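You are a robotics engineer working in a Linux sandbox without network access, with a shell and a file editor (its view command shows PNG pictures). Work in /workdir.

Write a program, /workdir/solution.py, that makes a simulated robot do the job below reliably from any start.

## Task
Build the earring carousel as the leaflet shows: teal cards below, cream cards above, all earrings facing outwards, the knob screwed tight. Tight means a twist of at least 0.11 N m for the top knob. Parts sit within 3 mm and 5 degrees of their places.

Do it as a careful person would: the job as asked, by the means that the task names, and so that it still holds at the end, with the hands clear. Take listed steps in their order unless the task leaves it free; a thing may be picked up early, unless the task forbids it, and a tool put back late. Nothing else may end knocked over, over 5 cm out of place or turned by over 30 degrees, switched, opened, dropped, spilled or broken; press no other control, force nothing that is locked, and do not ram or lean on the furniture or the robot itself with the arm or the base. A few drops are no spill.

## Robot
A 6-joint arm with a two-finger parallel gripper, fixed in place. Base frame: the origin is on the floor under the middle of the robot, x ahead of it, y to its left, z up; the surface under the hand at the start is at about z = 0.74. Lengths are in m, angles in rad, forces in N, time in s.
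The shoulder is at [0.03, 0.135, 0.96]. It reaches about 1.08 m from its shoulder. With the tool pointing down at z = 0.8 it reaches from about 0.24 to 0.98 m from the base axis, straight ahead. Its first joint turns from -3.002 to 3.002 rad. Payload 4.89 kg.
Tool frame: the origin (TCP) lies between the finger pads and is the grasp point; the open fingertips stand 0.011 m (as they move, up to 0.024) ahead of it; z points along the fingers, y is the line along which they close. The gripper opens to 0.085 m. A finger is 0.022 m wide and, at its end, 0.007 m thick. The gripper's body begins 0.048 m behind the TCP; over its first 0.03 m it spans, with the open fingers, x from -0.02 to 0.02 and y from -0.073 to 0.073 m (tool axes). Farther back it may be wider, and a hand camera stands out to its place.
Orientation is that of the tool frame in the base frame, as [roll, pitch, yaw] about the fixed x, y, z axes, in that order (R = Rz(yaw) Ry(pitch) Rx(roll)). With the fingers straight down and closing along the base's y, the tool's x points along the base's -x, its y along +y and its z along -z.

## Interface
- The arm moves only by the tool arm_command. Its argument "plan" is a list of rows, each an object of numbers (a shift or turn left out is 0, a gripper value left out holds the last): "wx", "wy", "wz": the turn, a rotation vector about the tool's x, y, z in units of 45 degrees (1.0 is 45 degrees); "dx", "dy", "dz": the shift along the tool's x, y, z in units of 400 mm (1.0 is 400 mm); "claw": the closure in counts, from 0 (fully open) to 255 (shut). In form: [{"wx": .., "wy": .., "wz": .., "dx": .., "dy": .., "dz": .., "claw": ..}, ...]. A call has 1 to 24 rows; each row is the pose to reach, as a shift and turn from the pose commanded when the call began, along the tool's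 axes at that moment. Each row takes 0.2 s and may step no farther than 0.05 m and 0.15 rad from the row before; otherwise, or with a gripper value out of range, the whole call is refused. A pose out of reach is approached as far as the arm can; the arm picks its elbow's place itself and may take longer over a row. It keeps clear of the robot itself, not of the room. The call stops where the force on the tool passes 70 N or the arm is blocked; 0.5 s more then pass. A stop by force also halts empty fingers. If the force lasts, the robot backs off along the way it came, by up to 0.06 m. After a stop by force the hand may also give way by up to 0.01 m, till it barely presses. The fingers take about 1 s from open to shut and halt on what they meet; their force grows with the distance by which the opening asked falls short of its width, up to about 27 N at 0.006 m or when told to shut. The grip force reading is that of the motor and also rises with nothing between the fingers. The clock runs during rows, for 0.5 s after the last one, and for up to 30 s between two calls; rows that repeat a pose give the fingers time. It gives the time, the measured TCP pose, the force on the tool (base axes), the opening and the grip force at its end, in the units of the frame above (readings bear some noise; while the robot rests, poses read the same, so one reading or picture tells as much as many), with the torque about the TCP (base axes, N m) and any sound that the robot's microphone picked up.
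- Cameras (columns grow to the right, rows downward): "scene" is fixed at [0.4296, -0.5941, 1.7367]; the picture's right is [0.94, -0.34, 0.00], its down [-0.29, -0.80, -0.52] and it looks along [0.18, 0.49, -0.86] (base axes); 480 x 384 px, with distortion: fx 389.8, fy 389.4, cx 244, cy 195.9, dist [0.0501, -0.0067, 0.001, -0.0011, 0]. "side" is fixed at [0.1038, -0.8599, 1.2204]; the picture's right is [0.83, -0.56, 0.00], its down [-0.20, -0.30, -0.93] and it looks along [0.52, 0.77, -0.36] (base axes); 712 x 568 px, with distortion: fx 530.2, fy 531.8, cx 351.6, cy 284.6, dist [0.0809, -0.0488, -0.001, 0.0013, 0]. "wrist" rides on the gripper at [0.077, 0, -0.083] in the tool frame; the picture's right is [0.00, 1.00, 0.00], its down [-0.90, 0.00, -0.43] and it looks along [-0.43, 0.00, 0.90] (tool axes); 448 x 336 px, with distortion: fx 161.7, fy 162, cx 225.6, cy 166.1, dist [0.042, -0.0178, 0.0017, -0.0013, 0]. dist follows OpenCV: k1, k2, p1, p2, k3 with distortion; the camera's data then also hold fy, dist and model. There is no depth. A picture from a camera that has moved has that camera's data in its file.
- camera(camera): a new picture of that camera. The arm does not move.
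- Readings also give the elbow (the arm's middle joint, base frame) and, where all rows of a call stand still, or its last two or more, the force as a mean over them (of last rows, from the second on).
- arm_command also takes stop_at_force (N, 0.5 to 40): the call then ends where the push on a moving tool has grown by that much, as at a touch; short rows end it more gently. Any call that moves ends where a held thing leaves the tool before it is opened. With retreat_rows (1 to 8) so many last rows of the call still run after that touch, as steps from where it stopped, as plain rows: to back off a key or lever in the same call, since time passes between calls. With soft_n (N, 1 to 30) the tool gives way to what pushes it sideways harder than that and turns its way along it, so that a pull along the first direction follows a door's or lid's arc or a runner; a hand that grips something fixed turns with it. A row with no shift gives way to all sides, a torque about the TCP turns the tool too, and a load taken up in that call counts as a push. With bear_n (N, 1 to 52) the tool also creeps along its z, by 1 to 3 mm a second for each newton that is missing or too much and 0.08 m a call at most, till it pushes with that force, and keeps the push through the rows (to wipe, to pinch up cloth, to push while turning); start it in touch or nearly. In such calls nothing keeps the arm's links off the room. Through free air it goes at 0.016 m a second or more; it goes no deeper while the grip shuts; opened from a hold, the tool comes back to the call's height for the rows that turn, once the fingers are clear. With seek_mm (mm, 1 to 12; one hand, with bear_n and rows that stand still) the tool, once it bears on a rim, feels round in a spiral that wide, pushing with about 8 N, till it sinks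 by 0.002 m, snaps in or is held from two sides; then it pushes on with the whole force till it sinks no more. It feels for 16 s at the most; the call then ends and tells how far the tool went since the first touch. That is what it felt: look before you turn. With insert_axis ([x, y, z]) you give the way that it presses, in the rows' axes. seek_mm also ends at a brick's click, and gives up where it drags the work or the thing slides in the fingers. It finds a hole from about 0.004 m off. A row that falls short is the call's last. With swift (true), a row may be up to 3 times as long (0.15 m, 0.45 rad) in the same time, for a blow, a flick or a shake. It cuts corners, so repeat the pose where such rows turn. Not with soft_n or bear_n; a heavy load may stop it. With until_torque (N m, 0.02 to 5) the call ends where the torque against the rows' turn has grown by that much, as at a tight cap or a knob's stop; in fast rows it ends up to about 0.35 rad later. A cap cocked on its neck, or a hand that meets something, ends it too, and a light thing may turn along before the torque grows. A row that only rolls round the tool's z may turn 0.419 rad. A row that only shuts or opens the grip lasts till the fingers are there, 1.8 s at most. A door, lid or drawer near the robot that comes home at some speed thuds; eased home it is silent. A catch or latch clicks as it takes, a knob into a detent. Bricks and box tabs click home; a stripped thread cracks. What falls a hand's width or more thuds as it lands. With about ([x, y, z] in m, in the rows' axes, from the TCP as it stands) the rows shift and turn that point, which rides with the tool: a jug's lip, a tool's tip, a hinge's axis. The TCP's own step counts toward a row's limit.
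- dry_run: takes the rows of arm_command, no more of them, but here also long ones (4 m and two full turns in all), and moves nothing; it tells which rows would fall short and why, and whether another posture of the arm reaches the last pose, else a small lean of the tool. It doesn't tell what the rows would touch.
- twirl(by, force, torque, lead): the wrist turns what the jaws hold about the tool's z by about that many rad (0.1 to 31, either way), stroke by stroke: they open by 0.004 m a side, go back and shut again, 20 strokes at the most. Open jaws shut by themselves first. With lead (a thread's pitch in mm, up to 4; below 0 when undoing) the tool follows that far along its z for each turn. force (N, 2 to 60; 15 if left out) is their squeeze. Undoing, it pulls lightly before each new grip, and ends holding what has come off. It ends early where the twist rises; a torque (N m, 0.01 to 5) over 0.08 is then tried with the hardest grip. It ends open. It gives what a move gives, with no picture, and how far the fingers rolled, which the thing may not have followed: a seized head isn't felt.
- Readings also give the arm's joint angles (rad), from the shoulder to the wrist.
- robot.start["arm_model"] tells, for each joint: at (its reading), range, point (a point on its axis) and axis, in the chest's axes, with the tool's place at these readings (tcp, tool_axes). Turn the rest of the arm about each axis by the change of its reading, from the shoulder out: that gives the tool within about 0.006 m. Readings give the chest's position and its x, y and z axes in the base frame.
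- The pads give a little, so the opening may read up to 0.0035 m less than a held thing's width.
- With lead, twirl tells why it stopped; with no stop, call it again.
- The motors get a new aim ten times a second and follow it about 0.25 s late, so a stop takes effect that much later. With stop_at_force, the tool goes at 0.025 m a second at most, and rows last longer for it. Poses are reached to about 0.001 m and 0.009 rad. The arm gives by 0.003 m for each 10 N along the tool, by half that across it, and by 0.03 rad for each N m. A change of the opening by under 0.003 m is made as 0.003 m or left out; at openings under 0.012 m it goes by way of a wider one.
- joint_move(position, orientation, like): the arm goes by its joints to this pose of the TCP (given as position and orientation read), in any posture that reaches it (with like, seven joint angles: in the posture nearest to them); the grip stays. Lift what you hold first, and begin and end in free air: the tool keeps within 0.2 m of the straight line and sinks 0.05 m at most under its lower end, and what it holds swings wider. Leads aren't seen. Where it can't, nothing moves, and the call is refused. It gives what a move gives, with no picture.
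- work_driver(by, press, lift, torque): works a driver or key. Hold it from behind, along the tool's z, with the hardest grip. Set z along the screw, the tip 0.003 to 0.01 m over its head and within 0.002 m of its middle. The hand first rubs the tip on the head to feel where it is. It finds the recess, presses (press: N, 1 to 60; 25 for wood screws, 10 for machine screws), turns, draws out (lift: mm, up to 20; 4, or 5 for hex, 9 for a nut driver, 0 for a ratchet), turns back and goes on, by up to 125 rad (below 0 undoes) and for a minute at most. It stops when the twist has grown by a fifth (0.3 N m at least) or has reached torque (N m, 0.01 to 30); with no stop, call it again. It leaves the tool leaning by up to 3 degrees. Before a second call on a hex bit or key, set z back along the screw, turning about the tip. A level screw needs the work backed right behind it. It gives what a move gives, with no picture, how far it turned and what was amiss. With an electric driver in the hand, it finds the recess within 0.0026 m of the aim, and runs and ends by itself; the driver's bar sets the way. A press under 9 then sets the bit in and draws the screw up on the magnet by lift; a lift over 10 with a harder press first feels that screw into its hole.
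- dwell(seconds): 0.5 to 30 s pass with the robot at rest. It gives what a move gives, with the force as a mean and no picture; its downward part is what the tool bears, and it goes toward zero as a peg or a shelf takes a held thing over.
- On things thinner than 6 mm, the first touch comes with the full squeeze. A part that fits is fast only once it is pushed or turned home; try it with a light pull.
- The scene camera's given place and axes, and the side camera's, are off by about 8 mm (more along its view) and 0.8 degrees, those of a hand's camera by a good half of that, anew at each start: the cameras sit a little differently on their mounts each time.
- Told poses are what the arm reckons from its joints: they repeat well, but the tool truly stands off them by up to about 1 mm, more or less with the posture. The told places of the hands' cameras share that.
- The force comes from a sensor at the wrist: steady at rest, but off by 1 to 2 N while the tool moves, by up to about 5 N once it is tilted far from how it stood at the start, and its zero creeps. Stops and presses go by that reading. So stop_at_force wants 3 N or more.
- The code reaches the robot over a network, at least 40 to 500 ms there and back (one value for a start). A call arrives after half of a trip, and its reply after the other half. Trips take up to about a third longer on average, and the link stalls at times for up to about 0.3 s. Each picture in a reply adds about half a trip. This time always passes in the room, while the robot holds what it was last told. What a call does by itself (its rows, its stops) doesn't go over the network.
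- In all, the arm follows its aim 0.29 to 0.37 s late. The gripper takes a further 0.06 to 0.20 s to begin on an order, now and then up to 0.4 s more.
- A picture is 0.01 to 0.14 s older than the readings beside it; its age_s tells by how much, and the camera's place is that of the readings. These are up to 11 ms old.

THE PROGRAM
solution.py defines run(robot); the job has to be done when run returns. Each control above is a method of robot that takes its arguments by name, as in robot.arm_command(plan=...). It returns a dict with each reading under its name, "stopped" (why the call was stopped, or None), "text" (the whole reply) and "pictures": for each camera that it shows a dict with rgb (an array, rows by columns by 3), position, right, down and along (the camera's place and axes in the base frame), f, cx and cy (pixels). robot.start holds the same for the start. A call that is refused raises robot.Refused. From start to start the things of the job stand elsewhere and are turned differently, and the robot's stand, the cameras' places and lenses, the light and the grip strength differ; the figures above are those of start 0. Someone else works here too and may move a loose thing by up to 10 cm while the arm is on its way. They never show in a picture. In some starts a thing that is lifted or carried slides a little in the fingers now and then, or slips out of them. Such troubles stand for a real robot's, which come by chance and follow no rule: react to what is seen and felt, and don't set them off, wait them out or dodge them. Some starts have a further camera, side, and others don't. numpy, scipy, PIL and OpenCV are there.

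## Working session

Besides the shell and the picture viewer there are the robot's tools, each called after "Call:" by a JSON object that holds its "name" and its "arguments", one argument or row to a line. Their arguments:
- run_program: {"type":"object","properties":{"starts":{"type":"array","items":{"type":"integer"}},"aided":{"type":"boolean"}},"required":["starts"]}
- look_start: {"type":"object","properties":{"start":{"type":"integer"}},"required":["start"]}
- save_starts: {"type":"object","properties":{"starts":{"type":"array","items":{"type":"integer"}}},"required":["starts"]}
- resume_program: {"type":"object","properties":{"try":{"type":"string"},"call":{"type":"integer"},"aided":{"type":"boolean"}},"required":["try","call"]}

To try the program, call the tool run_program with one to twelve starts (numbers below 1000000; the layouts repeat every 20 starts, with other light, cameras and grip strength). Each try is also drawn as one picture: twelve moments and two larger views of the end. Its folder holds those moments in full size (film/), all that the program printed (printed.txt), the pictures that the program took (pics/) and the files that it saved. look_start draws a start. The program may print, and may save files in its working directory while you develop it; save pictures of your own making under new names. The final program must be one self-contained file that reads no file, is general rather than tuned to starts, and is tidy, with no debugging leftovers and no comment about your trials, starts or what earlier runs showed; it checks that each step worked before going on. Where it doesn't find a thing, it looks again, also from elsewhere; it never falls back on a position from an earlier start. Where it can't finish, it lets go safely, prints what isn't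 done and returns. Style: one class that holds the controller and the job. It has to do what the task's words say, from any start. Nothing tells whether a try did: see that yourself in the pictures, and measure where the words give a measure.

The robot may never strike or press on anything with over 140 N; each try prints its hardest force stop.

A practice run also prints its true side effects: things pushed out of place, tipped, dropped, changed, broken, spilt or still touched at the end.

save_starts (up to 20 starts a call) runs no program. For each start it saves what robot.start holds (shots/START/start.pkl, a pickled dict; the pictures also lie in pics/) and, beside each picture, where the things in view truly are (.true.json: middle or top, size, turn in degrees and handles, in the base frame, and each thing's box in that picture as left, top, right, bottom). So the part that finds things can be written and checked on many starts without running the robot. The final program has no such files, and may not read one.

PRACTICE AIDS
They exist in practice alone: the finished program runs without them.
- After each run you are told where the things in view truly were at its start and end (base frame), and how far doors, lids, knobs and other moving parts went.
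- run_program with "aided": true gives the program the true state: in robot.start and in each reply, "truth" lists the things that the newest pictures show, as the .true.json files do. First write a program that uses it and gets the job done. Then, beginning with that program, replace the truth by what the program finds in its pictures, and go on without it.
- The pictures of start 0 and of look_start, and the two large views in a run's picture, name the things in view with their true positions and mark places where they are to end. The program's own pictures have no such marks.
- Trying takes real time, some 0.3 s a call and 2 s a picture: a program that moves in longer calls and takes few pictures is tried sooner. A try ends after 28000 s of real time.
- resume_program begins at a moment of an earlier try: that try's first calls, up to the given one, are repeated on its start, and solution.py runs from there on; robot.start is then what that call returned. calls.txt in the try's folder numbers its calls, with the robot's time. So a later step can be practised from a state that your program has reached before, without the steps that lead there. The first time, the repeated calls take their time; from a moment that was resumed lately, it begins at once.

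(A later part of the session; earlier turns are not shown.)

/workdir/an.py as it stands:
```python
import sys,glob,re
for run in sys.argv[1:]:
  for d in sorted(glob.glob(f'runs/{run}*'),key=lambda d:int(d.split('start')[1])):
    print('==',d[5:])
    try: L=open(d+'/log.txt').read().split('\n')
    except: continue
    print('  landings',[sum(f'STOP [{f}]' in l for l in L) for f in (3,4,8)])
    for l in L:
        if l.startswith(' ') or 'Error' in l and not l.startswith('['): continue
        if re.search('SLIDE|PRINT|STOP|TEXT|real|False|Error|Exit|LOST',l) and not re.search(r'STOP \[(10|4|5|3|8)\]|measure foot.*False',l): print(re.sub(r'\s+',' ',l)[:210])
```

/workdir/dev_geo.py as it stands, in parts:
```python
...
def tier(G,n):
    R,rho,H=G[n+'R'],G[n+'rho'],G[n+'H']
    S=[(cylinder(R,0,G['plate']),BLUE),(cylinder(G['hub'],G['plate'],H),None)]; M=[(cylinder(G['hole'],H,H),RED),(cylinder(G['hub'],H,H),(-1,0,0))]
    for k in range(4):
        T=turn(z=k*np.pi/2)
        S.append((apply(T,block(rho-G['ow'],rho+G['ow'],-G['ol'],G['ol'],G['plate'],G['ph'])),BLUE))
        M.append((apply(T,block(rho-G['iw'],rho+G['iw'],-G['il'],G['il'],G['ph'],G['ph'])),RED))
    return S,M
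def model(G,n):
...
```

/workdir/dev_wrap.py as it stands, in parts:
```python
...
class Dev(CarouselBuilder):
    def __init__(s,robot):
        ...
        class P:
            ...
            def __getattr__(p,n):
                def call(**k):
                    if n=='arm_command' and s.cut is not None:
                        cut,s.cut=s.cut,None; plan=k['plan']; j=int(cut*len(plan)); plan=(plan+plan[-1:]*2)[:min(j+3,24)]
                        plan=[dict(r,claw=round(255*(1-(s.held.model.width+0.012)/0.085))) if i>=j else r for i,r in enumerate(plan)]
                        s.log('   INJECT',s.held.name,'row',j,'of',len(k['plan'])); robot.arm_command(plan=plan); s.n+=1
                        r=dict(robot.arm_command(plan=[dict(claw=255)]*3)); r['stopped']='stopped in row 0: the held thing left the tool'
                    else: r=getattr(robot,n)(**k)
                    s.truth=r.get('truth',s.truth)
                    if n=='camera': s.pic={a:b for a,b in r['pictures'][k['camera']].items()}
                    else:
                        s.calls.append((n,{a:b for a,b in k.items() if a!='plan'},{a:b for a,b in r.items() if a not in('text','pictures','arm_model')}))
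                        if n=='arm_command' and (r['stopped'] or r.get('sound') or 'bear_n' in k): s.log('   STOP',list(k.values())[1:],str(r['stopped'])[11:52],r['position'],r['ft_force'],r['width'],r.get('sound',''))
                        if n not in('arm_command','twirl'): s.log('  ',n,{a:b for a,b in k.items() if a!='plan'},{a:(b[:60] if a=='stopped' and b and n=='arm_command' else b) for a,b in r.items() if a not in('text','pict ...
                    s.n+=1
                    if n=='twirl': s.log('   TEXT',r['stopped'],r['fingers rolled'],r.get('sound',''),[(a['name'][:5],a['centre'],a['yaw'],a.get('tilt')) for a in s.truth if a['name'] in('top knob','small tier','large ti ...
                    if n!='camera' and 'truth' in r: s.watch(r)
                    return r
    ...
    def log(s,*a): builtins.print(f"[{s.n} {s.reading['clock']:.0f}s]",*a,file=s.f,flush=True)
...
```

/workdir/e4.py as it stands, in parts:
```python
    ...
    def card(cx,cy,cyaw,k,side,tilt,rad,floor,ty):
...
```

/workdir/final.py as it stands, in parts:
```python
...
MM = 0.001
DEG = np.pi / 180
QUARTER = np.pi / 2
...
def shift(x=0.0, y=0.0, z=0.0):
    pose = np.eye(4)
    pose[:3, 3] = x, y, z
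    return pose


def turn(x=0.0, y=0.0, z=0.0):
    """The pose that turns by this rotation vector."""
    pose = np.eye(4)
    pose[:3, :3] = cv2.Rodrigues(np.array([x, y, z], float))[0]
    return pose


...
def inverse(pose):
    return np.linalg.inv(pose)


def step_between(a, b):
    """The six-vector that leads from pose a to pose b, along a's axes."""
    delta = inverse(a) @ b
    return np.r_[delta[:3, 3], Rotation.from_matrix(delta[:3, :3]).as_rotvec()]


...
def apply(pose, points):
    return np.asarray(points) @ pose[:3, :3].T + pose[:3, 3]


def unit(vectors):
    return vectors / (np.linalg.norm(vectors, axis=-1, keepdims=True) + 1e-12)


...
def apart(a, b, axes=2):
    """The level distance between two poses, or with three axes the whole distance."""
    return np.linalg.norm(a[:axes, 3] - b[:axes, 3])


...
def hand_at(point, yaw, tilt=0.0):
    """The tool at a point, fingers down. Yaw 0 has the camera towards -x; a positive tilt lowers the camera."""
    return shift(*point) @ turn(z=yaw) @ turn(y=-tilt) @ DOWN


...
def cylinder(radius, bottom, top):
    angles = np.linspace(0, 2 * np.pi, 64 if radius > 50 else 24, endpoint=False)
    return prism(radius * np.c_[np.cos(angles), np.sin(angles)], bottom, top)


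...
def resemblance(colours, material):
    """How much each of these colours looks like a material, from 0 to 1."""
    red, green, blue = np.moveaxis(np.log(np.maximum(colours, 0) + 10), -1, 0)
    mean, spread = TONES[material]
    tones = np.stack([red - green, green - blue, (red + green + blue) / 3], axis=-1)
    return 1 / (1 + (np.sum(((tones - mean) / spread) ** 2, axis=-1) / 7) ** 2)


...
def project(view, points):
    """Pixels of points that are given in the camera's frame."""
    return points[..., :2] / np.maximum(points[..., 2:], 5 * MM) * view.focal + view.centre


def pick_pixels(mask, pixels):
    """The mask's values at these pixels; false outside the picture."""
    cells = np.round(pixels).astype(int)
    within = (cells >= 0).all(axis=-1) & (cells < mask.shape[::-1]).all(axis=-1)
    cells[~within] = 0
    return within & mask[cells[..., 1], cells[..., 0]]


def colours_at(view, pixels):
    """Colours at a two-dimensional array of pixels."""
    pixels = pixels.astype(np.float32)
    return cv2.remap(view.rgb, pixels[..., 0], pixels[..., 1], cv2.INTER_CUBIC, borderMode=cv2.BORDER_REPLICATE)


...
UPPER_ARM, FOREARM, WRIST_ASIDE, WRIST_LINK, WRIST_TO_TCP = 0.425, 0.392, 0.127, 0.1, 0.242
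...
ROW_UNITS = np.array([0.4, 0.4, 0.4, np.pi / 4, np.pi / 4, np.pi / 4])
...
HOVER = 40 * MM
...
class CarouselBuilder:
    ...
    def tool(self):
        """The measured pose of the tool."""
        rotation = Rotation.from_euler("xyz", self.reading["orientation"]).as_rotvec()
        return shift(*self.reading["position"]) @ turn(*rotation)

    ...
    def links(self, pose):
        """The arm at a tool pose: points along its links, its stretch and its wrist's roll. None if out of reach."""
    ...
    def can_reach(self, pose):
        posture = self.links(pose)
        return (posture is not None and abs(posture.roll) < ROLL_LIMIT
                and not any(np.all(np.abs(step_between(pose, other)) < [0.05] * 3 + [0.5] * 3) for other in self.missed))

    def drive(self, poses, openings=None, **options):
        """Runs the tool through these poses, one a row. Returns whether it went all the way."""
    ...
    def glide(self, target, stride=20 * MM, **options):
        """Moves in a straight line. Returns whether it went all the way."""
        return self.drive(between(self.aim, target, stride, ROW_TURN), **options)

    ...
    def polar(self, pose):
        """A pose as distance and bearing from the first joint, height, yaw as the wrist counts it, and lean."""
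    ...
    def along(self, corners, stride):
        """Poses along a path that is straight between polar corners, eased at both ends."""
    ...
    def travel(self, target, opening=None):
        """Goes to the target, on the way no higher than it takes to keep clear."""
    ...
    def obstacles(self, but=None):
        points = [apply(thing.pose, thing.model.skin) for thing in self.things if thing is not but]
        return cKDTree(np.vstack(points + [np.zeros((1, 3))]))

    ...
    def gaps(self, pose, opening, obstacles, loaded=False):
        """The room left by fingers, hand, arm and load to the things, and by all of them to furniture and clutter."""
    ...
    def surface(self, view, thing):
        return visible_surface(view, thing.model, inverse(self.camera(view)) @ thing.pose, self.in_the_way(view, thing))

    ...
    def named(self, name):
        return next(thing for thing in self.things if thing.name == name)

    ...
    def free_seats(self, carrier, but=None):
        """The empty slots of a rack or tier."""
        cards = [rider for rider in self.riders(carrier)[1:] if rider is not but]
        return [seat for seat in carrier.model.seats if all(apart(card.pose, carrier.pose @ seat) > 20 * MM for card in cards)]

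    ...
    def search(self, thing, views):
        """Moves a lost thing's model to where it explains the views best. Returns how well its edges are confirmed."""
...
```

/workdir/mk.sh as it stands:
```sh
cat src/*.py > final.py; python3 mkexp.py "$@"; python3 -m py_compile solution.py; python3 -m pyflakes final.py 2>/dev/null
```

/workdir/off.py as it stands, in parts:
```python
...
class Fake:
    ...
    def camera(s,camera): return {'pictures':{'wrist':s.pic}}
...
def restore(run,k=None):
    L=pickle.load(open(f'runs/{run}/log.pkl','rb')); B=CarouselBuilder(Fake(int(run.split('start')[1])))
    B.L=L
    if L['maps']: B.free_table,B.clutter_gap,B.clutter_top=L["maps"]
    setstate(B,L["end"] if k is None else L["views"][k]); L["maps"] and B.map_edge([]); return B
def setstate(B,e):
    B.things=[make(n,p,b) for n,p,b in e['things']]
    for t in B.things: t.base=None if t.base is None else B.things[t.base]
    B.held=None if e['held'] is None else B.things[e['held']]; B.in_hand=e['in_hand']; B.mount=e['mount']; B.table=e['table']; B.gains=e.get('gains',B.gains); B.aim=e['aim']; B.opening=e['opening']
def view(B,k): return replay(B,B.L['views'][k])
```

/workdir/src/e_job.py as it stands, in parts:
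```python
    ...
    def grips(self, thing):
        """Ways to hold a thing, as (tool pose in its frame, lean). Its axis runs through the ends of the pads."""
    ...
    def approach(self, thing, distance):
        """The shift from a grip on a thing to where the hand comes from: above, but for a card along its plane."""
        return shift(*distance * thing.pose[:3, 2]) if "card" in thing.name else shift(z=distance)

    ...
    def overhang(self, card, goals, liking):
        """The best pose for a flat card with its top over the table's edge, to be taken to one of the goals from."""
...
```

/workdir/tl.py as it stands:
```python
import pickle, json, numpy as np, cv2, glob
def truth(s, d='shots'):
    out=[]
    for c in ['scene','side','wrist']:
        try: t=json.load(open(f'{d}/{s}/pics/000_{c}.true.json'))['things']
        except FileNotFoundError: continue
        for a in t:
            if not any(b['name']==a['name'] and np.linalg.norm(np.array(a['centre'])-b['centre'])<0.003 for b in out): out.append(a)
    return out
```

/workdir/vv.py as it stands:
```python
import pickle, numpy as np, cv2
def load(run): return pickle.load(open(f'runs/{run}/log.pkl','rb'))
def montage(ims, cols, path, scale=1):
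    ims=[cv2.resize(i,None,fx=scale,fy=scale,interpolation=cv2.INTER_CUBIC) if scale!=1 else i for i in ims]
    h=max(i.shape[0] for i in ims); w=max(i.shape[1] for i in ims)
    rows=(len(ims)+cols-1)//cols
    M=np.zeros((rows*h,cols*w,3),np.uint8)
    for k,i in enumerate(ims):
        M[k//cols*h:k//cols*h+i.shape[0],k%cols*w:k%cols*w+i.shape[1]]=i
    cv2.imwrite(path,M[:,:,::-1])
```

View /workdir/v/a.png

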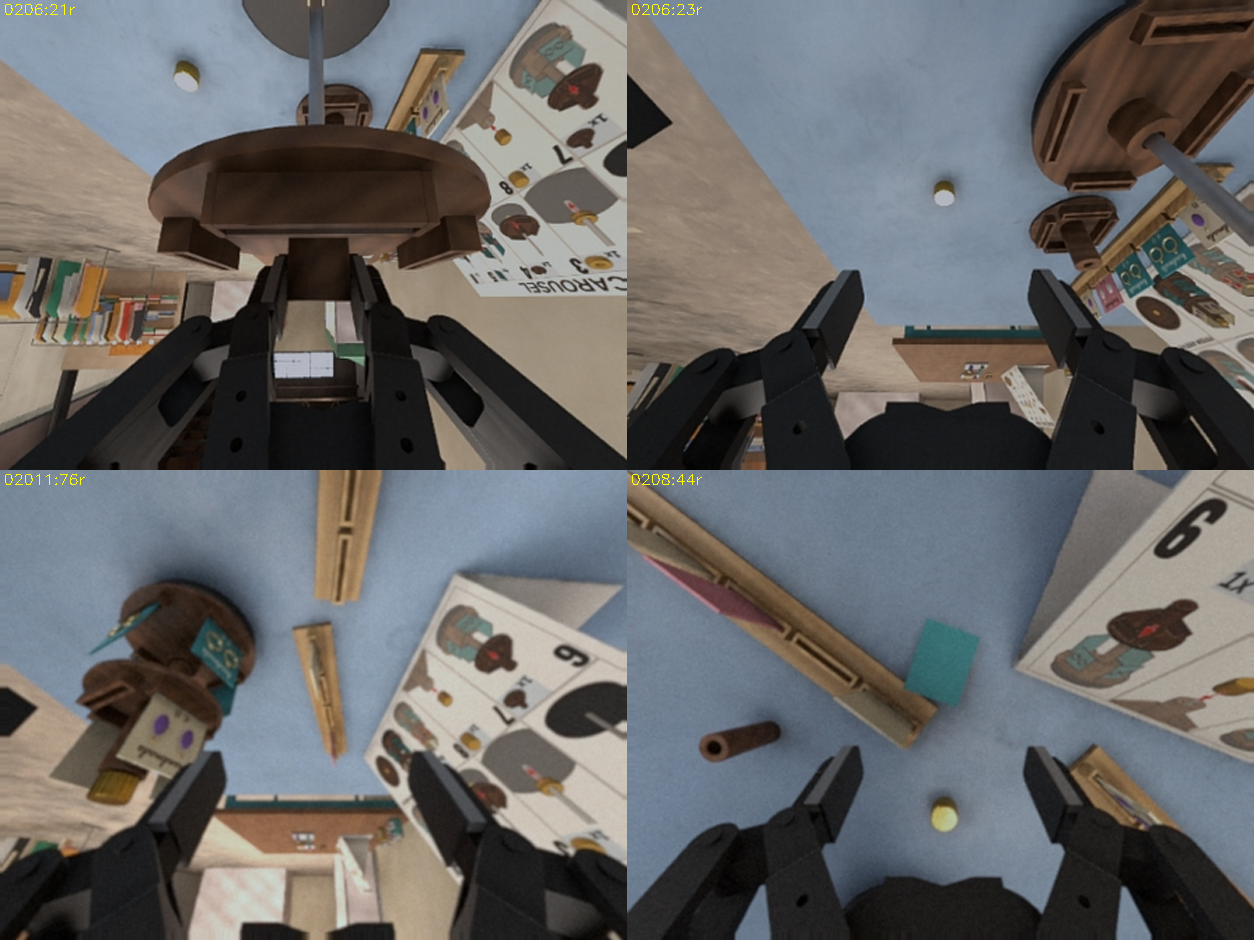

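```bash
cd /workdir && cat > x_dry.py <<'E'
def rows(poses):
    return [dict(zip(("dx","dy","dz","wx","wy","wz"),(step_between(B.tool(),p)/ROW_UNITS).tolist())) for p in poses]
R=B.robot
for d in ([0,0,.04],[.04,0,0],[0,.04,0],[0,-.04,0],[0,0,-.04],[-.02,0,0]):
    r=R.dry_run(plan=rows([shift(*d)@B.tool()])); print(d,r['text'][:330])
E
sed -i "s/if n not in('arm_command','twirl'): s.log/if n not in('arm_command','twirl','dry_run'): s.log/; s/if n!='camera' and 'truth' in r: s.watch(r)/if n not in('camera','dry_run') and 'truth' in r: s.watch(r)/" dev_wrap.py
sh mk.sh "dict(code='R=B.robot\n'+open('x_dry.py').read().replace('def rows(poses):','def rows(poses,B=B):'))" 020_start0:29:3 ; grep -h "SLIDE" runs/0{0[89],1[0-6],20}*/log.txt | sed 's/  */ /g' | awk '{print}' | grep -E " w 0.0$" | sed -E 's/.*SLIDE (.*) world.*after ([0-9.]+).*/\1 \2/' | tr '\n' ';'; echo; python3 an.py 016 020 | grep -E "==|landings" | tr '\n' ' '
```

```text
020_start0:29:3 view 29 call 96 skip 3
large tier 5.0;ring 7.1;cream card 1.7;large tier 4.9;cream card 1.4;teal card 3.6;small tier 1.7;cream card 1.5;ring 4.1;teal card 4.6;teal card 4.7;
== 016_start7   landings [0, 0, 0] == 016_start8   landings [4, 1, 0] == 016_start9   landings [0, 0, 0] == 016_start10   landings [4, 1, 0] == 016_start11   landings [4, 4, 0] == 016_start12   landings [0, 1, 0] == 016_start13   landings [2, 1, 0] == 016_start14   landings [0, 1, 0] == 020_start0   landings [2, 0, 0] == 020_start2   landings [8, 1, 2] == 020_start4   landings [7, 0, 0] == 020_start6   landings [0, 0, 0] == 020_start7   landings [63, 1, 1] == 020_start8   landings [4, 0, 0] == 020_start9   landings [0, 2, 0] == 020_start11   landings [1, 1, 0] grep: runs/00[89]*/log.txt: No such file or directory
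```

Call:
{"name": "resume_program", "arguments": {
  "try": "020_start0",
  "call": 97
}}

```text
start 0: the program ran to its end; ended at 287 s after 6 calls; force stops 0; side effects: none; picture: runs/021_start0/film.png
truly, at the start (base frame, m): carousel foot middle [0.538, -0.06, 0.842], turned 79.0 degrees; bearing ring middle [0.797, 0.428, 0.745], turned 68.0 degrees; spacer tube middle [0.786, 0.105, 0.767], turned -164.0 degrees; large tier middle [0.469, 0.152, 0.76], turned -132.0 degrees; earring card middle [0.718, 0.209, 0.782], turned -94.0 degrees; earring card middle [0.705, 0.005, 0.782], turned -94.0 degrees; earring card middle [0.807, -0.246, 0.782], turned -87.0 degrees; earring card middle [0.81, -0.313, 0.782], turned -87.0 degrees; small tier middle [0.49, -0.281, 0.775], turned -128.0 degrees; earring card middle [0.713, 0.141, 0.782], turned -94.0 degrees; earring card middle [0.7, -0.063, 0.782], turned -94.0 degrees; earring card middle [0.803, -0.178, 0.782], turned -87.0 degrees; earring card middle [0.817, -0.449, 0.782], turned -87.0 degrees; top knob middle [0.694, -0.358, 0.749], turned 153.0 degrees; earring card middle [0.709, 0.073, 0.782], turned -94.0 degrees; card rack middle [0.711, 0.073, 0.751], turned -94.0 degrees
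truly, at the end (base frame, m): carousel foot middle [0.538, -0.06, 0.842], turned 79.0 degrees; bearing ring middle [0.538, -0.06, 0.761], turned -26.0 degrees; spacer tube middle [0.786, 0.105, 0.767], turned -164.0 degrees; large tier middle [0.538, -0.059, 0.786], turned -138.0 degrees; earring card middle [0.718, 0.209, 0.782], turned -94.0 degrees; earring card middle [0.705, 0.005, 0.782], turned -94.0 degrees; earring card middle [0.807, -0.246, 0.782], turned -87.0 degrees; earring card middle [0.322, 0.142, 0.742], turned -82.0 degrees; small tier middle [0.49, -0.281, 0.775], turned -128.0 degrees; earring card middle [0.713, 0.141, 0.782], turned -94.0 degrees; earring card middle [0.7, -0.063, 0.782], turned -94.0 degrees; earring card middle [0.803, -0.178, 0.782], turned -87.0 degrees; earring card middle [0.817, -0.449, 0.782], turned -87.0 degrees; top knob middle [0.694, -0.358, 0.749], turned 153.0 degrees
[0, 0, 0.04] would fall short: row 1 (row 1: the arm would meet the robot's body; short by 0.039 m and 0.0 rad; no clear posture reaches the last pose from here; it does with the tool turned by [-0.087, 0.244, -0.052] rad about the base axes)
[0.04, 0, 0] every row is in reach
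[0, 0.04, 0] would fall short: row 1 (row 1: the arm would meet the robot's body; short by 0.04 m and 0.0 rad; no clear posture reaches the last pose from here; it does with the tool turned by [-0.227, 0.105, -0.07] rad about the base axes)
[0, -0.04, 0] every row is in reach
[0, 0, -0.04] every row is in reach
[-0.02, 0, 0] would fall short: row 1 (row 1: the arm would meet the robot's body; short by 0.02 m and 0.0 rad; no clear posture reaches the last pose from here; it does with the tool turned by [-0.087, 0.244, -0.052] rad about the base axes)
```

```bash
cd /workdir && cat > x_dry.py <<'E'
import re
R=B.robot; rng=np.random.default_rng(1); out=[]
B.travel(hand_at([0.5,0.1,1.1],0))
T=B.tool()
for i in range(700):
    for _ in range(1000):
        b=rng.uniform(-1.4,1.4); r=rng.uniform(0.1,0.5)
        P=hand_at([0.06+r*np.cos(b),r*np.sin(b),rng.uniform(0.77,1.2)],rng.uniform(-np.pi,np.pi),rng.uniform(-0.9,0.9)*(rng.random()<0.8) if i%5 else rng.uniform(-1.6,1.6))
        L=B.links(P)
        if L is not None and abs(L.roll)<2.9 and L.span<0.42 and B.gaps(P,0.085,cKDTree(np.zeros((1,3))))[4]>0: break
    path=B.along(np.array([B.polar(T),B.polar(P)]),0.05); path=[path[k] for k in np.linspace(0,len(path)-1,8).astype(int)[1:]]
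    try: t=R.dry_run(plan=[dict(zip(("dx","dy","dz","wx","wy","wz"),(step_between(T,p)/ROW_UNITS).tolist())) for p in path])['text']
    except R.Refused as e: t='REF '+str(e)
    out.append((P,path,t))
pickle.dump(out,open('dry.pkl','wb')); B.calls=[]
E
sh mk.sh "dict(code=open('x_dry.py').read())" 020_start0::3:s; ls runs/020_start0/film | head -20; python3 -c "
from PIL import Image
im=Image.open('start0/pics/000_side.png'); print(im.size)"
```

```text
020_start0::3:s view 14 call 31 skip 3
00_0s.png
01_19s.png
02_44s.png
03_84s.png
04_119s.png
05_135s.png
06_168s.png
07_190s.png
08_225s.png
09_254s.png
10_301s.png
11_319s.png
(712, 568)
```

Call:
{"name": "run_program", "arguments": {
  "starts": [0]
}}

```text
start 0: the program ran to its end; ended at 118 s after 701 calls; force stops 0; side effects: none; picture: runs/022_start0/film.png
truly, at the start (base frame, m): carousel foot middle [0.538, -0.06, 0.842], turned 79.0 degrees; bearing ring middle [0.797, 0.428, 0.745], turned 68.0 degrees; spacer tube middle [0.786, 0.105, 0.767], turned -164.0 degrees; large tier middle [0.469, 0.152, 0.76], turned -132.0 degrees; earring card middle [0.718, 0.209, 0.782], turned -94.0 degrees; earring card middle [0.705, 0.005, 0.782], turned -94.0 degrees; earring card middle [0.807, -0.246, 0.782], turned -87.0 degrees; earring card middle [0.81, -0.313, 0.782], turned -87.0 degrees; small tier middle [0.49, -0.281, 0.775], turned -128.0 degrees; earring card middle [0.713, 0.141, 0.782], turned -94.0 degrees; earring card middle [0.7, -0.063, 0.782], turned -94.0 degrees; earring card middle [0.803, -0.178, 0.782], turned -87.0 degrees; earring card middle [0.817, -0.449, 0.782], turned -87.0 degrees; top knob middle [0.694, -0.358, 0.749], turned 153.0 degrees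; earring card middle [0.709, 0.073, 0.782], turned -94.0 degrees; card rack middle [0.711, 0.073, 0.751], turned -94.0 degrees
truly, at the end (base frame, m): carousel foot middle [0.538, -0.06, 0.842], turned 79.0 degrees; bearing ring middle [0.797, 0.428, 0.745], turned 68.0 degrees; spacer tube middle [0.786, 0.105, 0.767], turned -164.0 degrees; large tier middle [0.469, 0.152, 0.76], turned -132.0 degrees; earring card middle [0.718, 0.209, 0.782], turned -94.0 degrees; earring card middle [0.705, 0.005, 0.782], turned -94.0 degrees; earring card middle [0.807, -0.246, 0.782], turned -87.0 degrees; earring card middle [0.81, -0.313, 0.782], turned -87.0 degrees; small tier middle [0.49, -0.281, 0.775], turned -128.0 degrees; earring card middle [0.713, 0.141, 0.782], turned -94.0 degrees; earring card middle [0.7, -0.063, 0.782], turned -94.0 degrees; earring card middle [0.803, -0.178, 0.782], turned -87.0 degrees; earring card middle [0.817, -0.449, 0.782], turned -87.0 degrees; top knob middle [0.694, -0.358, 0.749], turned 153.0 degrees; earring card middle [0.709, 0.073, 0.782], turned -94.0 degrees; card rack middle [0.711, 0.073, 0.751], turned -94.0 degrees
```

```bash
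cd /workdir && cat > t11.py <<'E'
exec(open('off.py').read())
import re,collections
B=restore('020_start0',14); D=pickle.load(open('runs/022_start0/dry.pkl','rb'))
print(B.shoulder,collections.Counter(tuple(sorted(set(re.findall(r'row \d+: ([^;]*);',t)))) for _,_,t in D))
def parts(pose):
    wrist,swing,link,roll=B.wrist(pose); ahead,left,up=turn(z=swing)[:3,:3].T
    bend=wrist-WRIST_LINK*unit(link); end=bend-WRIST_ASIDE*left; span=np.linalg.norm(end)
    rise=np.arctan2(end[2],end@ahead)+np.arccos((UPPER_ARM**2+span**2-FOREARM**2)/(2*UPPER_ARM*span))
    elbow=UPPER_ARM*(np.cos(rise)*ahead+np.sin(rise)*up)
    return dict(swing=swing,j1=QUARTER-rise,span=span,elbow=elbow+B.shoulder,elbow2=elbow+.135*left+B.shoulder,end=end+B.shoulder,bend=bend+B.shoulder,wrist=wrist+B.shoulder,cam=apply(pose,[.09,0,-.1]))
X=[];Y=[]
for P,path,t in D:
    m=re.search(r'short: rows? ([\d, \-to]+)',t)
    bad=bool(re.search(r'row 7',t)) or bool(m and '7' in m.group(1))
    X.append(parts(P)); Y.append(bad)
Y=np.array(Y); print(Y.mean()); print([t[:260] for (_,_,t),y in zip(D,Y) if y][:3])
import matplotlib; matplotlib.use('Agg'); import matplotlib.pyplot as plt
f,ax=plt.subplots(2,3,figsize=(13,8)); g=lambda k:np.array([x[k] for x in X]); c=np.where(Y,'r','g')
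ax[0,0].scatter(g('swing'),g('j1'),c=c,s=6); ax[0,0].set_title('swing,j1')
ax[0,1].scatter(g('span'),g('j1'),c=c,s=6); ax[0,1].set_title('span,j1')
for a,k in zip([ax[0,2],ax[1,0]],['elbow2','end']): a.scatter(g(k)[:,0],g(k)[:,1],c=c,s=6); a.set_title(k+' xy')
for a,k in zip([ax[1,1],ax[1,2]],['end','cam']): a.scatter(np.hypot(*g(k)[:,:2].T),g(k)[:,2],c=c,s=6); a.set_title(k+' r,z')
plt.tight_layout(); plt.savefig('v/a.png',dpi=80)
E
python3 t11.py
```

```text
[0.06 0.   0.96] Counter({(): 604, ('joint 6 at its end (1 is at the shoulder)',): 50, ("the arm would meet the robot's body",): 45, ("the arm can't take that pose from this posture",): 1})
0.1357142857142857
['would fall short: row 7 (row 7: joint 6 at its end (1 is at the shoulder); short by 0.006 m and 0.628 rad; another posture of the arm reaches the last pose)', 'would fall short: row 6, 7 (row 6: joint 6 at its end (1 is at the shoulder); short by 0.01 m and 0.698 rad; another posture of the arm reaches the last pose)', 'would fall short: row 7 (row 7: joint 6 at its end (1 is at the shoulder); short by 0.003 m and 0.367 rad; another posture of the arm reaches the last pose)']Traceback (most recent call last):
  File "/workdir/t11.py", line 17, in <module>
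    import matplotlib; matplotlib.use('Agg'); import matplotlib.pyplot as plt
    ^^^^^^^^^^^^^^^^^
ModuleNotFoundError: No module named 'matplotlib'
```

View /workdir/v/a.png

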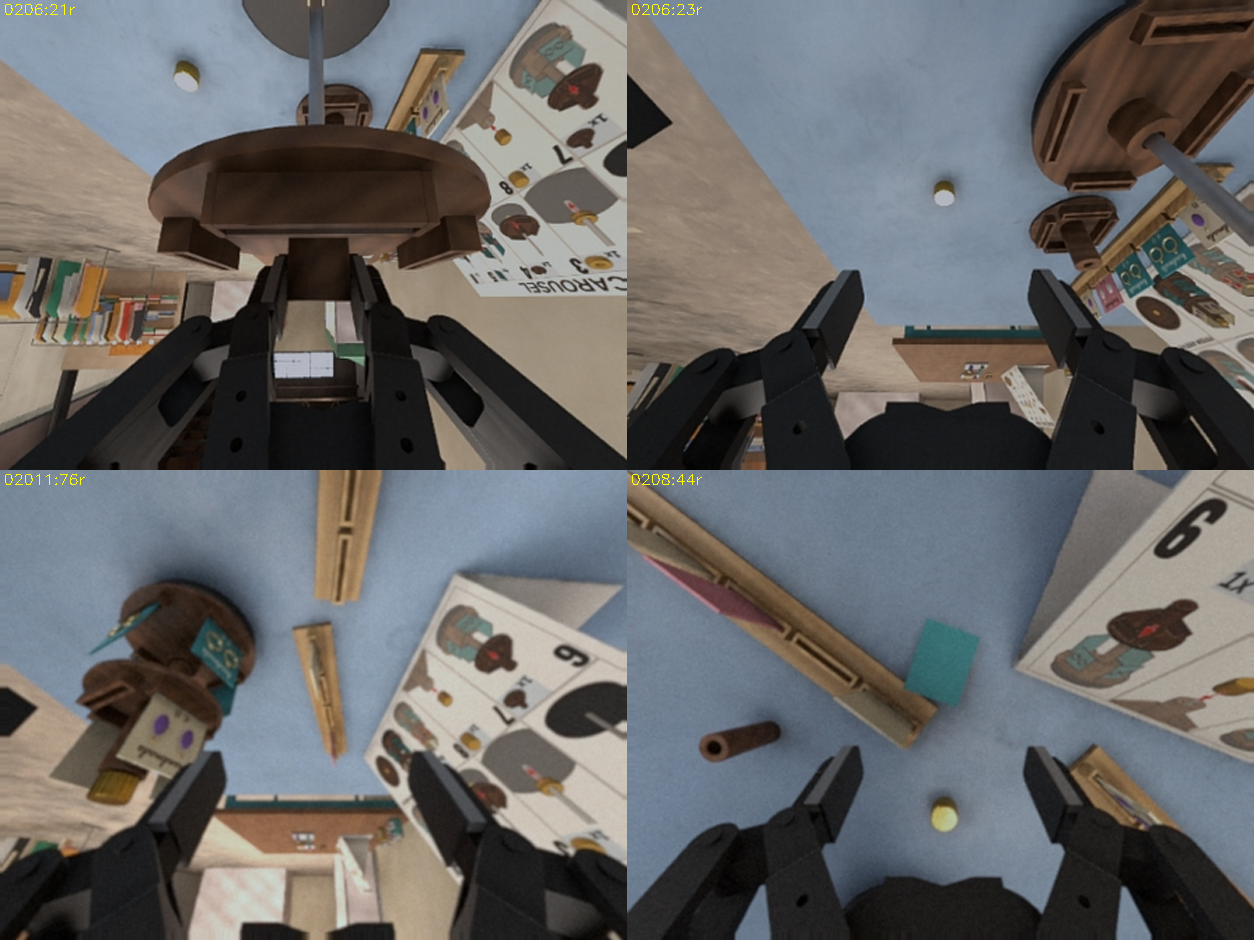

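```bash
cd /workdir && python3 - <<'E'
src=open('t11.py').read().split('X=[];Y=[]')[0]; exec(src)
j6=[(B.wrist(P)[3],B.polar(P)[3]) for P,_,t in D if 'joint 6' in t]; print('j6 min |yaw|',np.abs(np.array(j6)[:,1]).min(), np.sort(np.abs(np.array(j6)[:,1]))[:6])
X=[];Y=[]
for P,path,t in D:
    if 'joint 6' in t or "can't" in t: continue
    m=re.search(r'short: row ([\d, ]+)',t); first=int(m.group(1).split(',')[0]) if m else 99
    for k,p in enumerate(path):
        if k+1<=first: X.append({**parts(p),'p':p}); Y.append(k+1==first)
Y=np.array(Y); g=lambda k:np.array([x[k] for x in X]); print(len(Y),Y.sum())
F={'j1':g('j1'),'span':g('span')}
for k in('elbow','elbow2','end','bend','wrist','cam'):
    F[k+'_r']=np.hypot(*g(k)[:,:2].T); F[k+'_x']=g(k)[:,0]
    for z in (0.9,0.96,1.1,1.3): F[k+f'_d{z}']=np.linalg.norm(g(k)-[0,0,z],axis=1)
R=sorted((np.sum(v[~Y]<=v[Y].max()),k,v[Y].max()) for k,v in F.items()); print(R[:6])
for x in [x for x,y in zip(X,Y) if y][:22]: print(*[f'{k} {np.round(x[k],2)}' for k in('swing','j1','span','end','bend','cam')])
E
```

```text
[0.06 0.   0.96] Counter({(): 604, ('joint 6 at its end (1 is at the shoulder)',): 50, ("the arm would meet the robot's body",): 45, ("the arm can't take that pose from this posture",): 1})
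j6 min |yaw| 3.144712895234819 [3.14 3.15 3.2  3.2  3.2  3.21]
4494 45
[(np.int64(849), 'wrist_r', np.float64(0.4052261964246293)), (np.int64(1239), 'wrist_d1.1', np.float64(0.44618950969930843)), (np.int64(1334), 'wrist_x', np.float64(0.38141746243131464)), (np.int64(1391), 'end_x', np.float64(0.2794224929794432)), (np.int64(1427), 'bend_d1.1', np.float64(0.3706946475525488)), (np.int64(1470), 'end_r', np.float64(0.31661387688110804))]
swing 0.79 j1 -0.28 span 0.35 end [0.23 0.17 1.21] bend [0.14 0.26 1.21] cam [0.23 0.3  1.03]
swing 0.73 j1 -0.37 span 0.31 end [0.21 0.13 1.2 ] bend [0.13 0.23 1.2 ] cam [0.17 0.28 1.07]
swing -0.8 j1 0.0 span 0.21 end [ 0.19 -0.14  1.04] bend [ 0.28 -0.05  1.04] cam [0.23 0.06 0.96]
swing 0.61 j1 -0.46 span 0.37 end [0.22 0.11 1.28] bend [0.15 0.22 1.28] cam [0.21 0.3  1.11]
swing 0.65 j1 -0.42 span 0.42 end [0.23 0.13 1.31] bend [0.16 0.23 1.31] cam [0.17 0.36 1.17]
swing 1.26 j1 -0.3 span 0.36 end [0.13 0.23 1.22] bend [0.01 0.27 1.22] cam [0.2  0.34 1.18]
swing 1.25 j1 -0.31 span 0.45 end [0.14 0.25 1.33] bend [0.02 0.29 1.33] cam [0.19 0.3  1.25]
swing 0.72 j1 -0.44 span 0.3 end [0.2  0.12 1.19] bend [0.11 0.22 1.19] cam [0.14 0.36 1.05]
swing 0.95 j1 -0.36 span 0.34 end [0.19 0.18 1.22] bend [0.08 0.25 1.22] cam [0.27 0.29 1.14]
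swing 0.73 j1 -0.35 span 0.4 end [0.24 0.16 1.28] bend [0.15 0.25 1.28] cam [0.21 0.32 1.14]
swing 0.68 j1 -0.39 span 0.37 end [0.23 0.14 1.26] bend [0.15 0.24 1.26] cam [0.24 0.26 1.07]
swing 0.69 j1 -0.42 span 0.21 end [0.17 0.09 1.12] bend [0.09 0.19 1.12] cam [0.19 0.23 0.98]
swing -1.77 j1 0.31 span 0.33 end [-0.   -0.32  1.02] bend [ 0.12 -0.34  1.02] cam [ 0.13 -0.2   1.02]
swing 0.75 j1 -0.33 span 0.2 end [0.17 0.1  1.1 ] bend [0.08 0.2  1.1 ] cam [0.18 0.25 0.97]
swing 0.62 j1 -0.47 span 0.32 end [0.21 0.11 1.22] bend [0.13 0.21 1.22] cam [0.14 0.32 1.08]
swing 0.73 j1 -0.51 span 0.37 end [0.2  0.12 1.28] bend [0.11 0.22 1.28] cam [0.15 0.33 1.13]
swing 0.61 j1 -0.52 span 0.37 end [0.2  0.1  1.28] bend [0.13 0.21 1.28] cam [0.17 0.36 1.16]
swing -0.22 j1 -0.45 span 0.38 end [ 0.26 -0.04  1.28] bend [0.29 0.08 1.28] cam [ 0.37 -0.02  1.15]
swing 0.71 j1 -0.34 span 0.31 end [0.22 0.14 1.19] bend [0.13 0.23 1.19] cam [0.2  0.21 1.04]
swing 0.82 j1 -0.35 span 0.32 end [0.2  0.15 1.2 ] bend [0.11 0.24 1.2 ] cam [0.18 0.32 1.02]
swing 1.02 j1 -0.26 span 0.4 end [0.2  0.23 1.26] bend [0.09 0.29 1.26] cam [0.13 0.38 1.11]
swing 0.81 j1 -0.42 span 0.42 end [0.21 0.16 1.32] bend [0.12 0.24 1.32] cam [0.21 0.15 1.22]
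```

```bash
cd /workdir && python3 - <<'E'
src=open('t11.py').read().split('X=[];Y=[]')[0]; exec(src)
X=[];Y=[]
for P,path,t in D:
    if 'joint 6' in t: continue
    m=re.search(r'short: row ([\d, ]+)',t); first=int(m.group(1).split(',')[0]) if m else 99
    for k,p in enumerate(path):
        if k+1<=first: X.append({**parts(p),'p':p}); Y.append(k+1==first)
Y=np.array(Y); g=lambda k:np.array([x[k] for x in X]); sw,j1,sp=g('swing'),g('j1'),g('span')
for a in np.arange(-1.8,1.8,0.3):
    m=(sw>=a)&(sw<a+.3); print(round(a,1),'ok min j1',j1[m&~Y].min().round(2) if (m&~Y).any() else None,'bad',[(round(j,2),round(s,2)) for j,s in zip(j1[m&Y].tolist(),sp[m&Y].tolist())])
for x,y in zip(X,Y):
    if y and not(x['swing']>0.5 and x['j1']<-.2): print(*[f'{k} {np.round(x[k],2)}' for k in('swing','j1','span','end','wrist','cam')],x['p'][:3,3])
for r,z in((0.46,1.15),(0.4,1.1),(0.35,1.0),(0.3,0.77),(0.3,0.9)): print(r,z,round(parts(hand_at([r,0,z],0))['j1'],2))
E
```

```text
[0.06 0.   0.96] Counter({(): 604, ('joint 6 at its end (1 is at the shoulder)',): 50, ("the arm would meet the robot's body",): 45, ("the arm can't take that pose from this posture",): 1})
-1.8 ok min j1 -0.55 bad [(0.31, 0.33)]
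-1.5 ok min j1 -0.63 bad []
-1.2 ok min j1 -0.61 bad [(-0.53, 0.36)]
-0.9 ok min j1 -0.62 bad [(0.0, 0.21), (-0.09, 0.27)]
-0.6 ok min j1 -0.63 bad [(-0.23, 0.25)]
-0.3 ok min j1 -0.61 bad [(-0.45, 0.38), (-0.29, 0.31)]
0.0 ok min j1 -0.62 bad []
0.3 ok min j1 -0.61 bad []
0.6 ok min j1 -0.38 bad [(-0.28, 0.35), (-0.37, 0.31), (-0.46, 0.37), (-0.42, 0.42), (-0.44, 0.3), (-0.35, 0.4), (-0.39, 0.37), (-0.42, 0.21), (-0.33, 0.2), (-0.47, 0.32), (-0.51, 0.37), (-0.52, 0.37), (-0.34, 0.31), (-0.35, 0.32), (-0.42, 0.42), (-0.38, 0.39), (-0.44, 0.32), (-0.31, 0.41), (-0.49, 0.29), (-0.35, 0.41), (-0.47, 0.42), (-0.33, 0.39), (-0.45, 0.42), (-0.48, 0.27), (-0.35, 0.34), (-0.53, 0.34), (-0.42, 0.39), (-0.4, 0.3), (-0.41, 0.37), (-0.42, 0.23), (-0.37, 0.41), (-0.41, 0.4)]
0.9 ok min j1 -0.24 bad [(-0.36, 0.34), (-0.26, 0.4), (-0.56, 0.29), (-0.22, 0.34), (0.31, 0.25)]
1.2 ok min j1 -0.1 bad [(-0.3, 0.36), (-0.31, 0.45)]
1.5 ok min j1 None bad []
swing -0.8 j1 0.0 span 0.21 end [ 0.19 -0.14  1.04] wrist [ 0.32 -0.09  0.96] cam [0.23 0.06 0.96] [0.22 0.09 0.83]
swing -1.77 j1 0.31 span 0.33 end [-0.   -0.32  1.02] wrist [ 0.12 -0.34  0.92] cam [ 0.13 -0.2   1.02] [ 0.14 -0.1   0.93]
swing -1.0 j1 -0.53 span 0.36 end [ 0.15 -0.15  1.28] wrist [ 0.3  -0.14  1.22] cam [ 0.26 -0.13  1.05] [ 0.14 -0.09  1.05]
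swing -0.22 j1 -0.45 span 0.38 end [ 0.26 -0.04  1.28] wrist [0.38 0.06 1.3 ] cam [ 0.37 -0.02  1.15] [ 0.36 -0.15  1.18]
swing -0.59 j1 -0.23 span 0.25 end [ 0.23 -0.11  1.12] wrist [ 0.35 -0.04  1.04] cam [0.24 0.09 1.02] [0.23 0.11 0.89]
swing -0.15 j1 -0.29 span 0.31 end [ 0.28 -0.03  1.18] wrist [0.35 0.09 1.09] cam [0.18 0.11 1.09] [0.15 0.11 0.96]
swing -0.76 j1 -0.09 span 0.27 end [ 0.23 -0.16  1.1 ] wrist [ 0.37 -0.12  1.03] cam [ 0.31 -0.12  0.87] [ 0.18 -0.11  0.88]
swing 1.16 j1 0.31 span 0.25 end [0.16 0.23 0.99] wrist [0.05 0.29 1.09] cam [0.18 0.3  0.99] [0.29 0.31 1.08]
0.46 1.15 -0.27
0.4 1.1 -0.43
0.35 1.0 -0.55
0.3 0.77 -0.04
0.3 0.9 -0.64
```

```bash
cd /workdir && python3 - <<'E'
src=open('t11.py').read().split('X=[];Y=[]')[0]; exec(src)
def seg(p,a,b): t=np.clip((p-a)@(b-a)/((b-a)@(b-a)),0,1); return np.linalg.norm(p-a-t[:,None]*(b-a),axis=1).min()
X=[];Y=[]
for P,path,t in D:
    if 'joint 6' in t: continue
    m=re.search(r'short: row ([\d, ]+)',t); first=int(m.group(1).split(',')[0]) if m else 99
    for k,p in enumerate(path):
        x=parts(p)
        if k+1<=first and not(x['swing']>0.5 and x['j1']<-.12):
            left=turn(z=x['swing'])[:3,1]; H=apply(p,[[0,0,0],[.09,0,-.1]])
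            X.append([seg(H,B.shoulder+.135*left,x['elbow2']),seg(H,B.shoulder+[0,0,.1],B.shoulder-[0,0,1]),seg(H,x['elbow'],x['end'])]); Y.append(k+1==first)
X=np.array(X);Y=np.array(Y); print(X[Y]); print([(a,b,int(np.sum((X[~Y,0]<a)|(X[~Y,1]<b)))) for a,b in((.14,.14),(.16,.16),(.18,.18))],len(X))
B=restore('020_start4'); B.edge=B.L['end']['edge']; card=[t for t in B.things if t.name=='teal card' and not t.base][0]; tier=B.named('large tier')
goals=[tier.pose@s for s in B.free_seats(tier)]; print(inverse(B.edge)@card.pose, B.edge_length, B.edge[:3,3])
obs=B.obstacles(card)
for g,t in B.grips(card):
    P=card.pose@g; L=B.links(P); print(round(t/DEG),L and round(L.roll,1),B.can_reach(shift(z=HOVER)@P),B.gaps(P,.02,obs)*1e3,B.gaps(B.approach(card,HOVER)@P,.02,obs)*1e3)
print(B.overhang(card,goals,abs))
E
```

```text
[0.06 0.   0.96] Counter({(): 604, ('joint 6 at its end (1 is at the shoulder)',): 50, ("the arm would meet the robot's body",): 45, ("the arm can't take that pose from this posture",): 1})
[[0.09 0.18 0.21]
 [0.1  0.12 0.17]
 [0.19 0.12 0.24]
 [0.37 0.33 0.17]
 [0.12 0.2  0.22]
 [0.07 0.14 0.18]
 [0.23 0.16 0.23]
 [0.33 0.33 0.08]]
[(0.14, 0.14, 28), (0.16, 0.16, 50), (0.18, 0.18, 82)] 4330
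[[ 0.    0.05  1.   -0.04]
 [-0.    1.   -0.05  0.37]
 [-1.   -0.    0.    0.  ]
 [ 0.    0.    0.    1.  ]] 1.2960000038146977 [ 0.27 -0.15  0.74]
0 None False [-1000. -1000. -1000. -1000. -1000. -1000.] [-1000. -1000. -1000. -1000. -1000. -1000.]
15 None False [-1000. -1000. -1000. -1000. -1000. -1000.] [-1000. -1000. -1000. -1000. -1000. -1000.]
-15 None False [-1000. -1000. -1000. -1000. -1000. -1000.] [-1000. -1000. -1000. -1000. -1000. -1000.]
30 None False [-1000. -1000. -1000. -1000. -1000. -1000.] [-1000. -1000. -1000. -1000. -1000. -1000.]
-30 None False [-1000. -1000. -1000. -1000. -1000. -1000.] [-1000. -1000. -1000. -1000. -1000. -1000.]
40 1.6 True [20.   20.   20.   20.   10.22 20.  ] [-1000. -1000. -1000. -1000. -1000. -1000.]
-40 None False [-1000. -1000. -1000. -1000. -1000. -1000.] [-1000. -1000. -1000. -1000. -1000. -1000.]
48 1.6 True [20.   20.   20.   20.   10.12 20.  ] [-1000. -1000. -1000. -1000. -1000. -1000.]
0 None False [-1000. -1000. -1000. -1000. -1000. -1000.] [-1000. -1000. -1000. -1000. -1000. -1000.]
15 None False [-1000. -1000. -1000. -1000. -1000. -1000.] [-1000. -1000. -1000. -1000. -1000. -1000.]
-15 None False [-1000. -1000. -1000. -1000. -1000. -1000.] [-1000. -1000. -1000. -1000. -1000. -1000.]
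30 None False [-1000. -1000. -1000. -1000. -1000. -1000.] [-1000. -1000. -1000. -1000. -1000. -1000.]
-30 None False [-1000. -1000. -1000. -1000. -1000. -1000.] [-1000. -1000. -1000. -1000. -1000. -1000.]
40 None False [-1000. -1000. -1000. -1000. -1000. -1000.] [-1000. -1000. -1000. -1000. -1000. -1000.]
-40 -1.6 True [20.   20.   20.   20.   10.22 20.  ] [-1000. -1000. -1000. -1000. -1000. -1000.]
48 None False [-1000. -1000. -1000. -1000. -1000. -1000.] [-1000. -1000. -1000. -1000. -1000. -1000.]
[[-0.   -0.   -1.    0.31]
 [ 0.   -1.    0.   -0.52]
 [-1.    0.    0.    0.74]
 [ 0.    0.    0.    1.  ]]
```

```bash
cd /workdir && cat > t12.py <<'E'
exec(open('off.py').read())
import os
out=[]
for run in sorted(glob.glob('runs/016*')+glob.glob('runs/020*')):
    B=restore(run[5:]); 
    e=next((e for e in B.L['views'] if e['tag']=='grasp'),None)
    if e is None: continue
    for k,v in enumerate(B.L['views']):
        setstate(B,v if k>B.L['views'].index(e) else e) if False else setstate(B,v if v['n']>=e['n'] else e)
        for nm in('knob','ring'):
            t=B.named(nm)
            if t.base or t is B.held or apart(v['tool'],t.pose,3)>0.4: continue
            w=view(B,k); t.lost=False; px=B.surface(w,t)
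            if len(px)<30: continue
            P=inverse(B.camera(w))@t.pose; h=t.model.height/MM
            top=np.median(colours_at(w,project(w,apply(P,cylinder(9,h,h)))[None])[0],axis=0)
            ar=project(w,apply(P,cylinder(40,0,0))); ar=ar[pick_pixels(w.table,ar)]
            if len(ar)<5: continue
            tb=np.median(colours_at(w,ar[None])[0],axis=0); ch=np.log(top+12)-np.log(tb+12)
            out.append((run[5:],k,nm,pick_pixels(w.table,px).mean(),top,ch.mean(),ch@[1,0,-1],resemblance(top,'brass')))
pickle.dump(out,open('v/glare.pkl','wb'))
print(len(out),'res<0.3:',sum(o[-1]<.3 for o in out))
for o in sorted(out,key=lambda o:-o[3])[:8]+[o for o in out if o[-1]<.3][:14]: print(*o[:3],np.round(o[3],2),o[4].round(),np.round(o[5:],2))
E
python3 t12.py
```

```text
100 res<0.3: 2
020_start4 16 ring 1.0 [115. 129. 147.] [ 0.01 -0.    0.29]
020_start4 19 ring 1.0 [ 98. 111. 126.] [0.05 0.01 0.3 ]
020_start4 20 ring 1.0 [117. 131. 149.] [0.01 0.   0.3 ]
020_start6 23 knob 0.35 [180. 183. 191.] [0.22 0.12 0.41]
020_start6 21 knob 0.31 [180. 182. 190.] [0.11 0.13 0.42]
020_start0 13 knob 0.0 [183. 139.  55.] [-0.1   1.3   0.93]
020_start0 14 ring 0.0 [151. 111.  42.] [-0.34  1.33  0.9 ]
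020_start0 15 ring 0.0 [115.  80.  32.] [-0.52  1.27  0.86]
020_start4 16 ring 1.0 [115. 129. 147.] [ 0.01 -0.    0.29]
020_start4 20 ring 1.0 [117. 131. 149.] [0.01 0.   0.3 ]
```

```bash
cd /workdir && cat > x_dry.py <<'E'
B.aim=B.tool(); B.opening=0.016; T=B.aim; B.log('start',B.reading['position'],B.reading['ft_force'])
def show(tag): B.log(tag,B.reading['position'],B.reading['ft_force'],B.reading['width'],B.reading['stopped'],[(t['centre'],t.get('tilt')) for t in B.truth if 'card' in t['name'] and t['centre'][2]<0.75 and 'rack' not in t['name']])
for rep in range(3):
    for k in range(4):
        B.drive([shift(z=-0.0008)@B.aim]*3,stop_at_force=30); show('down')
    B.glide(shift(-0.02,-0.01)@B.aim,0.005,stop_at_force=30); show('slide')
    B.rise(0.02); B.glide(shift(z=-0.03)@B.aim,0.003,stop_at_force=3); show('touch')
for rep in range(8):
    try: B.drive([shift(-0.0055*k,-0.002*k)@B.aim for k in range(6)],bear_n=8); show('bear')
    except RuntimeError: show('fail')
    B.rise(0.02); B.glide(shift(z=-0.03)@B.aim,0.003,stop_at_force=3); show('touch')
E
sh mk.sh "dict(code=open('x_dry.py').read())" 020_start4:39:4
```

```text
020_start4:39:4 view 39 call 120 skip 4
```

Call:
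{"name": "resume_program", "arguments": {
  "try": "020_start4",
  "call": 122,
  "aided": true
}}

```text
start 4: the program ran to its end; ended at 311 s after 12 calls; force stops 1, the hardest at 70 N; side effects: ec teal2 is still touched; picture: runs/023_start4/film.png
truly, at the start (base frame, m): carousel foot middle [0.591, -0.166, 0.842], turned -94.0 degrees; bearing ring middle [0.609, 0.195, 0.745], turned 50.0 degrees; spacer tube middle [0.55, 0.229, 0.767], turned -92.0 degrees; large tier middle [0.591, 0.057, 0.76], turned 89.0 degrees; earring card middle [0.754, 0.245, 0.782], turned -78.0 degrees; earring card middle [0.797, 0.046, 0.782], turned -78.0 degrees; earring card middle [0.752, -0.28, 0.782], turned -86.0 degrees; earring card middle [0.756, -0.348, 0.782], turned -86.0 degrees; small tier middle [0.54, -0.413, 0.775], turned 1.0 degrees; earring card middle [0.768, 0.179, 0.782], turned -78.0 degrees; earring card middle [0.811, -0.021, 0.782], turned -78.0 degrees; earring card middle [0.747, -0.213, 0.782], turned -86.0 degrees; earring card middle [0.766, -0.484, 0.782], turned -86.0 degrees; top knob middle [0.743, -0.62, 0.749], turned 9.0 degrees
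truly, at the end (base frame, m): carousel foot middle [0.591, -0.166, 0.842], turned -94.0 degrees; bearing ring middle [0.59, -0.166, 0.761], turned 23.0 degrees; spacer tube middle [0.55, 0.229, 0.767], turned -92.0 degrees; large tier middle [0.591, -0.166, 0.786], turned 68.0 degrees; earring card middle [0.754, 0.245, 0.782], turned -78.0 degrees; earring card middle [0.797, 0.046, 0.782], turned -78.0 degrees; earring card middle [0.658, -0.265, 0.742], turned -111.0 degrees; earring card middle [0.535, -0.144, 0.806], turned -112.0 degrees; small tier middle [0.54, -0.413, 0.775], turned 1.0 degrees; earring card middle [0.768, 0.179, 0.782], turned -78.0 degrees; earring card middle [0.811, -0.021, 0.782], turned -78.0 degrees; earring card middle [0.746, -0.213, 0.782], turned -86.0 degrees; earring card middle [0.766, -0.484, 0.782], turned -86.0 degrees; top knob middle [0.743, -0.62, 0.749], turned 9.0 degrees; card rack middle [0.758, -0.348, 0.751], turned -86.0 degrees; earring card middle [0.761, -0.416, 0.782], turned -86.0 degrees
^^^^^^^^^^^^^^^^^^^^^^^^^^^^^^^^^^^^^^^^^^^^^^
  File "solution.py", line 753, in drive
    raise RuntimeError(f"the arm {stop}")
RuntimeError: the arm stopped in row 2: the force on the tool passed its limit at 70 N (the readings are from after the stop); the commanded pose is now the measured one
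```

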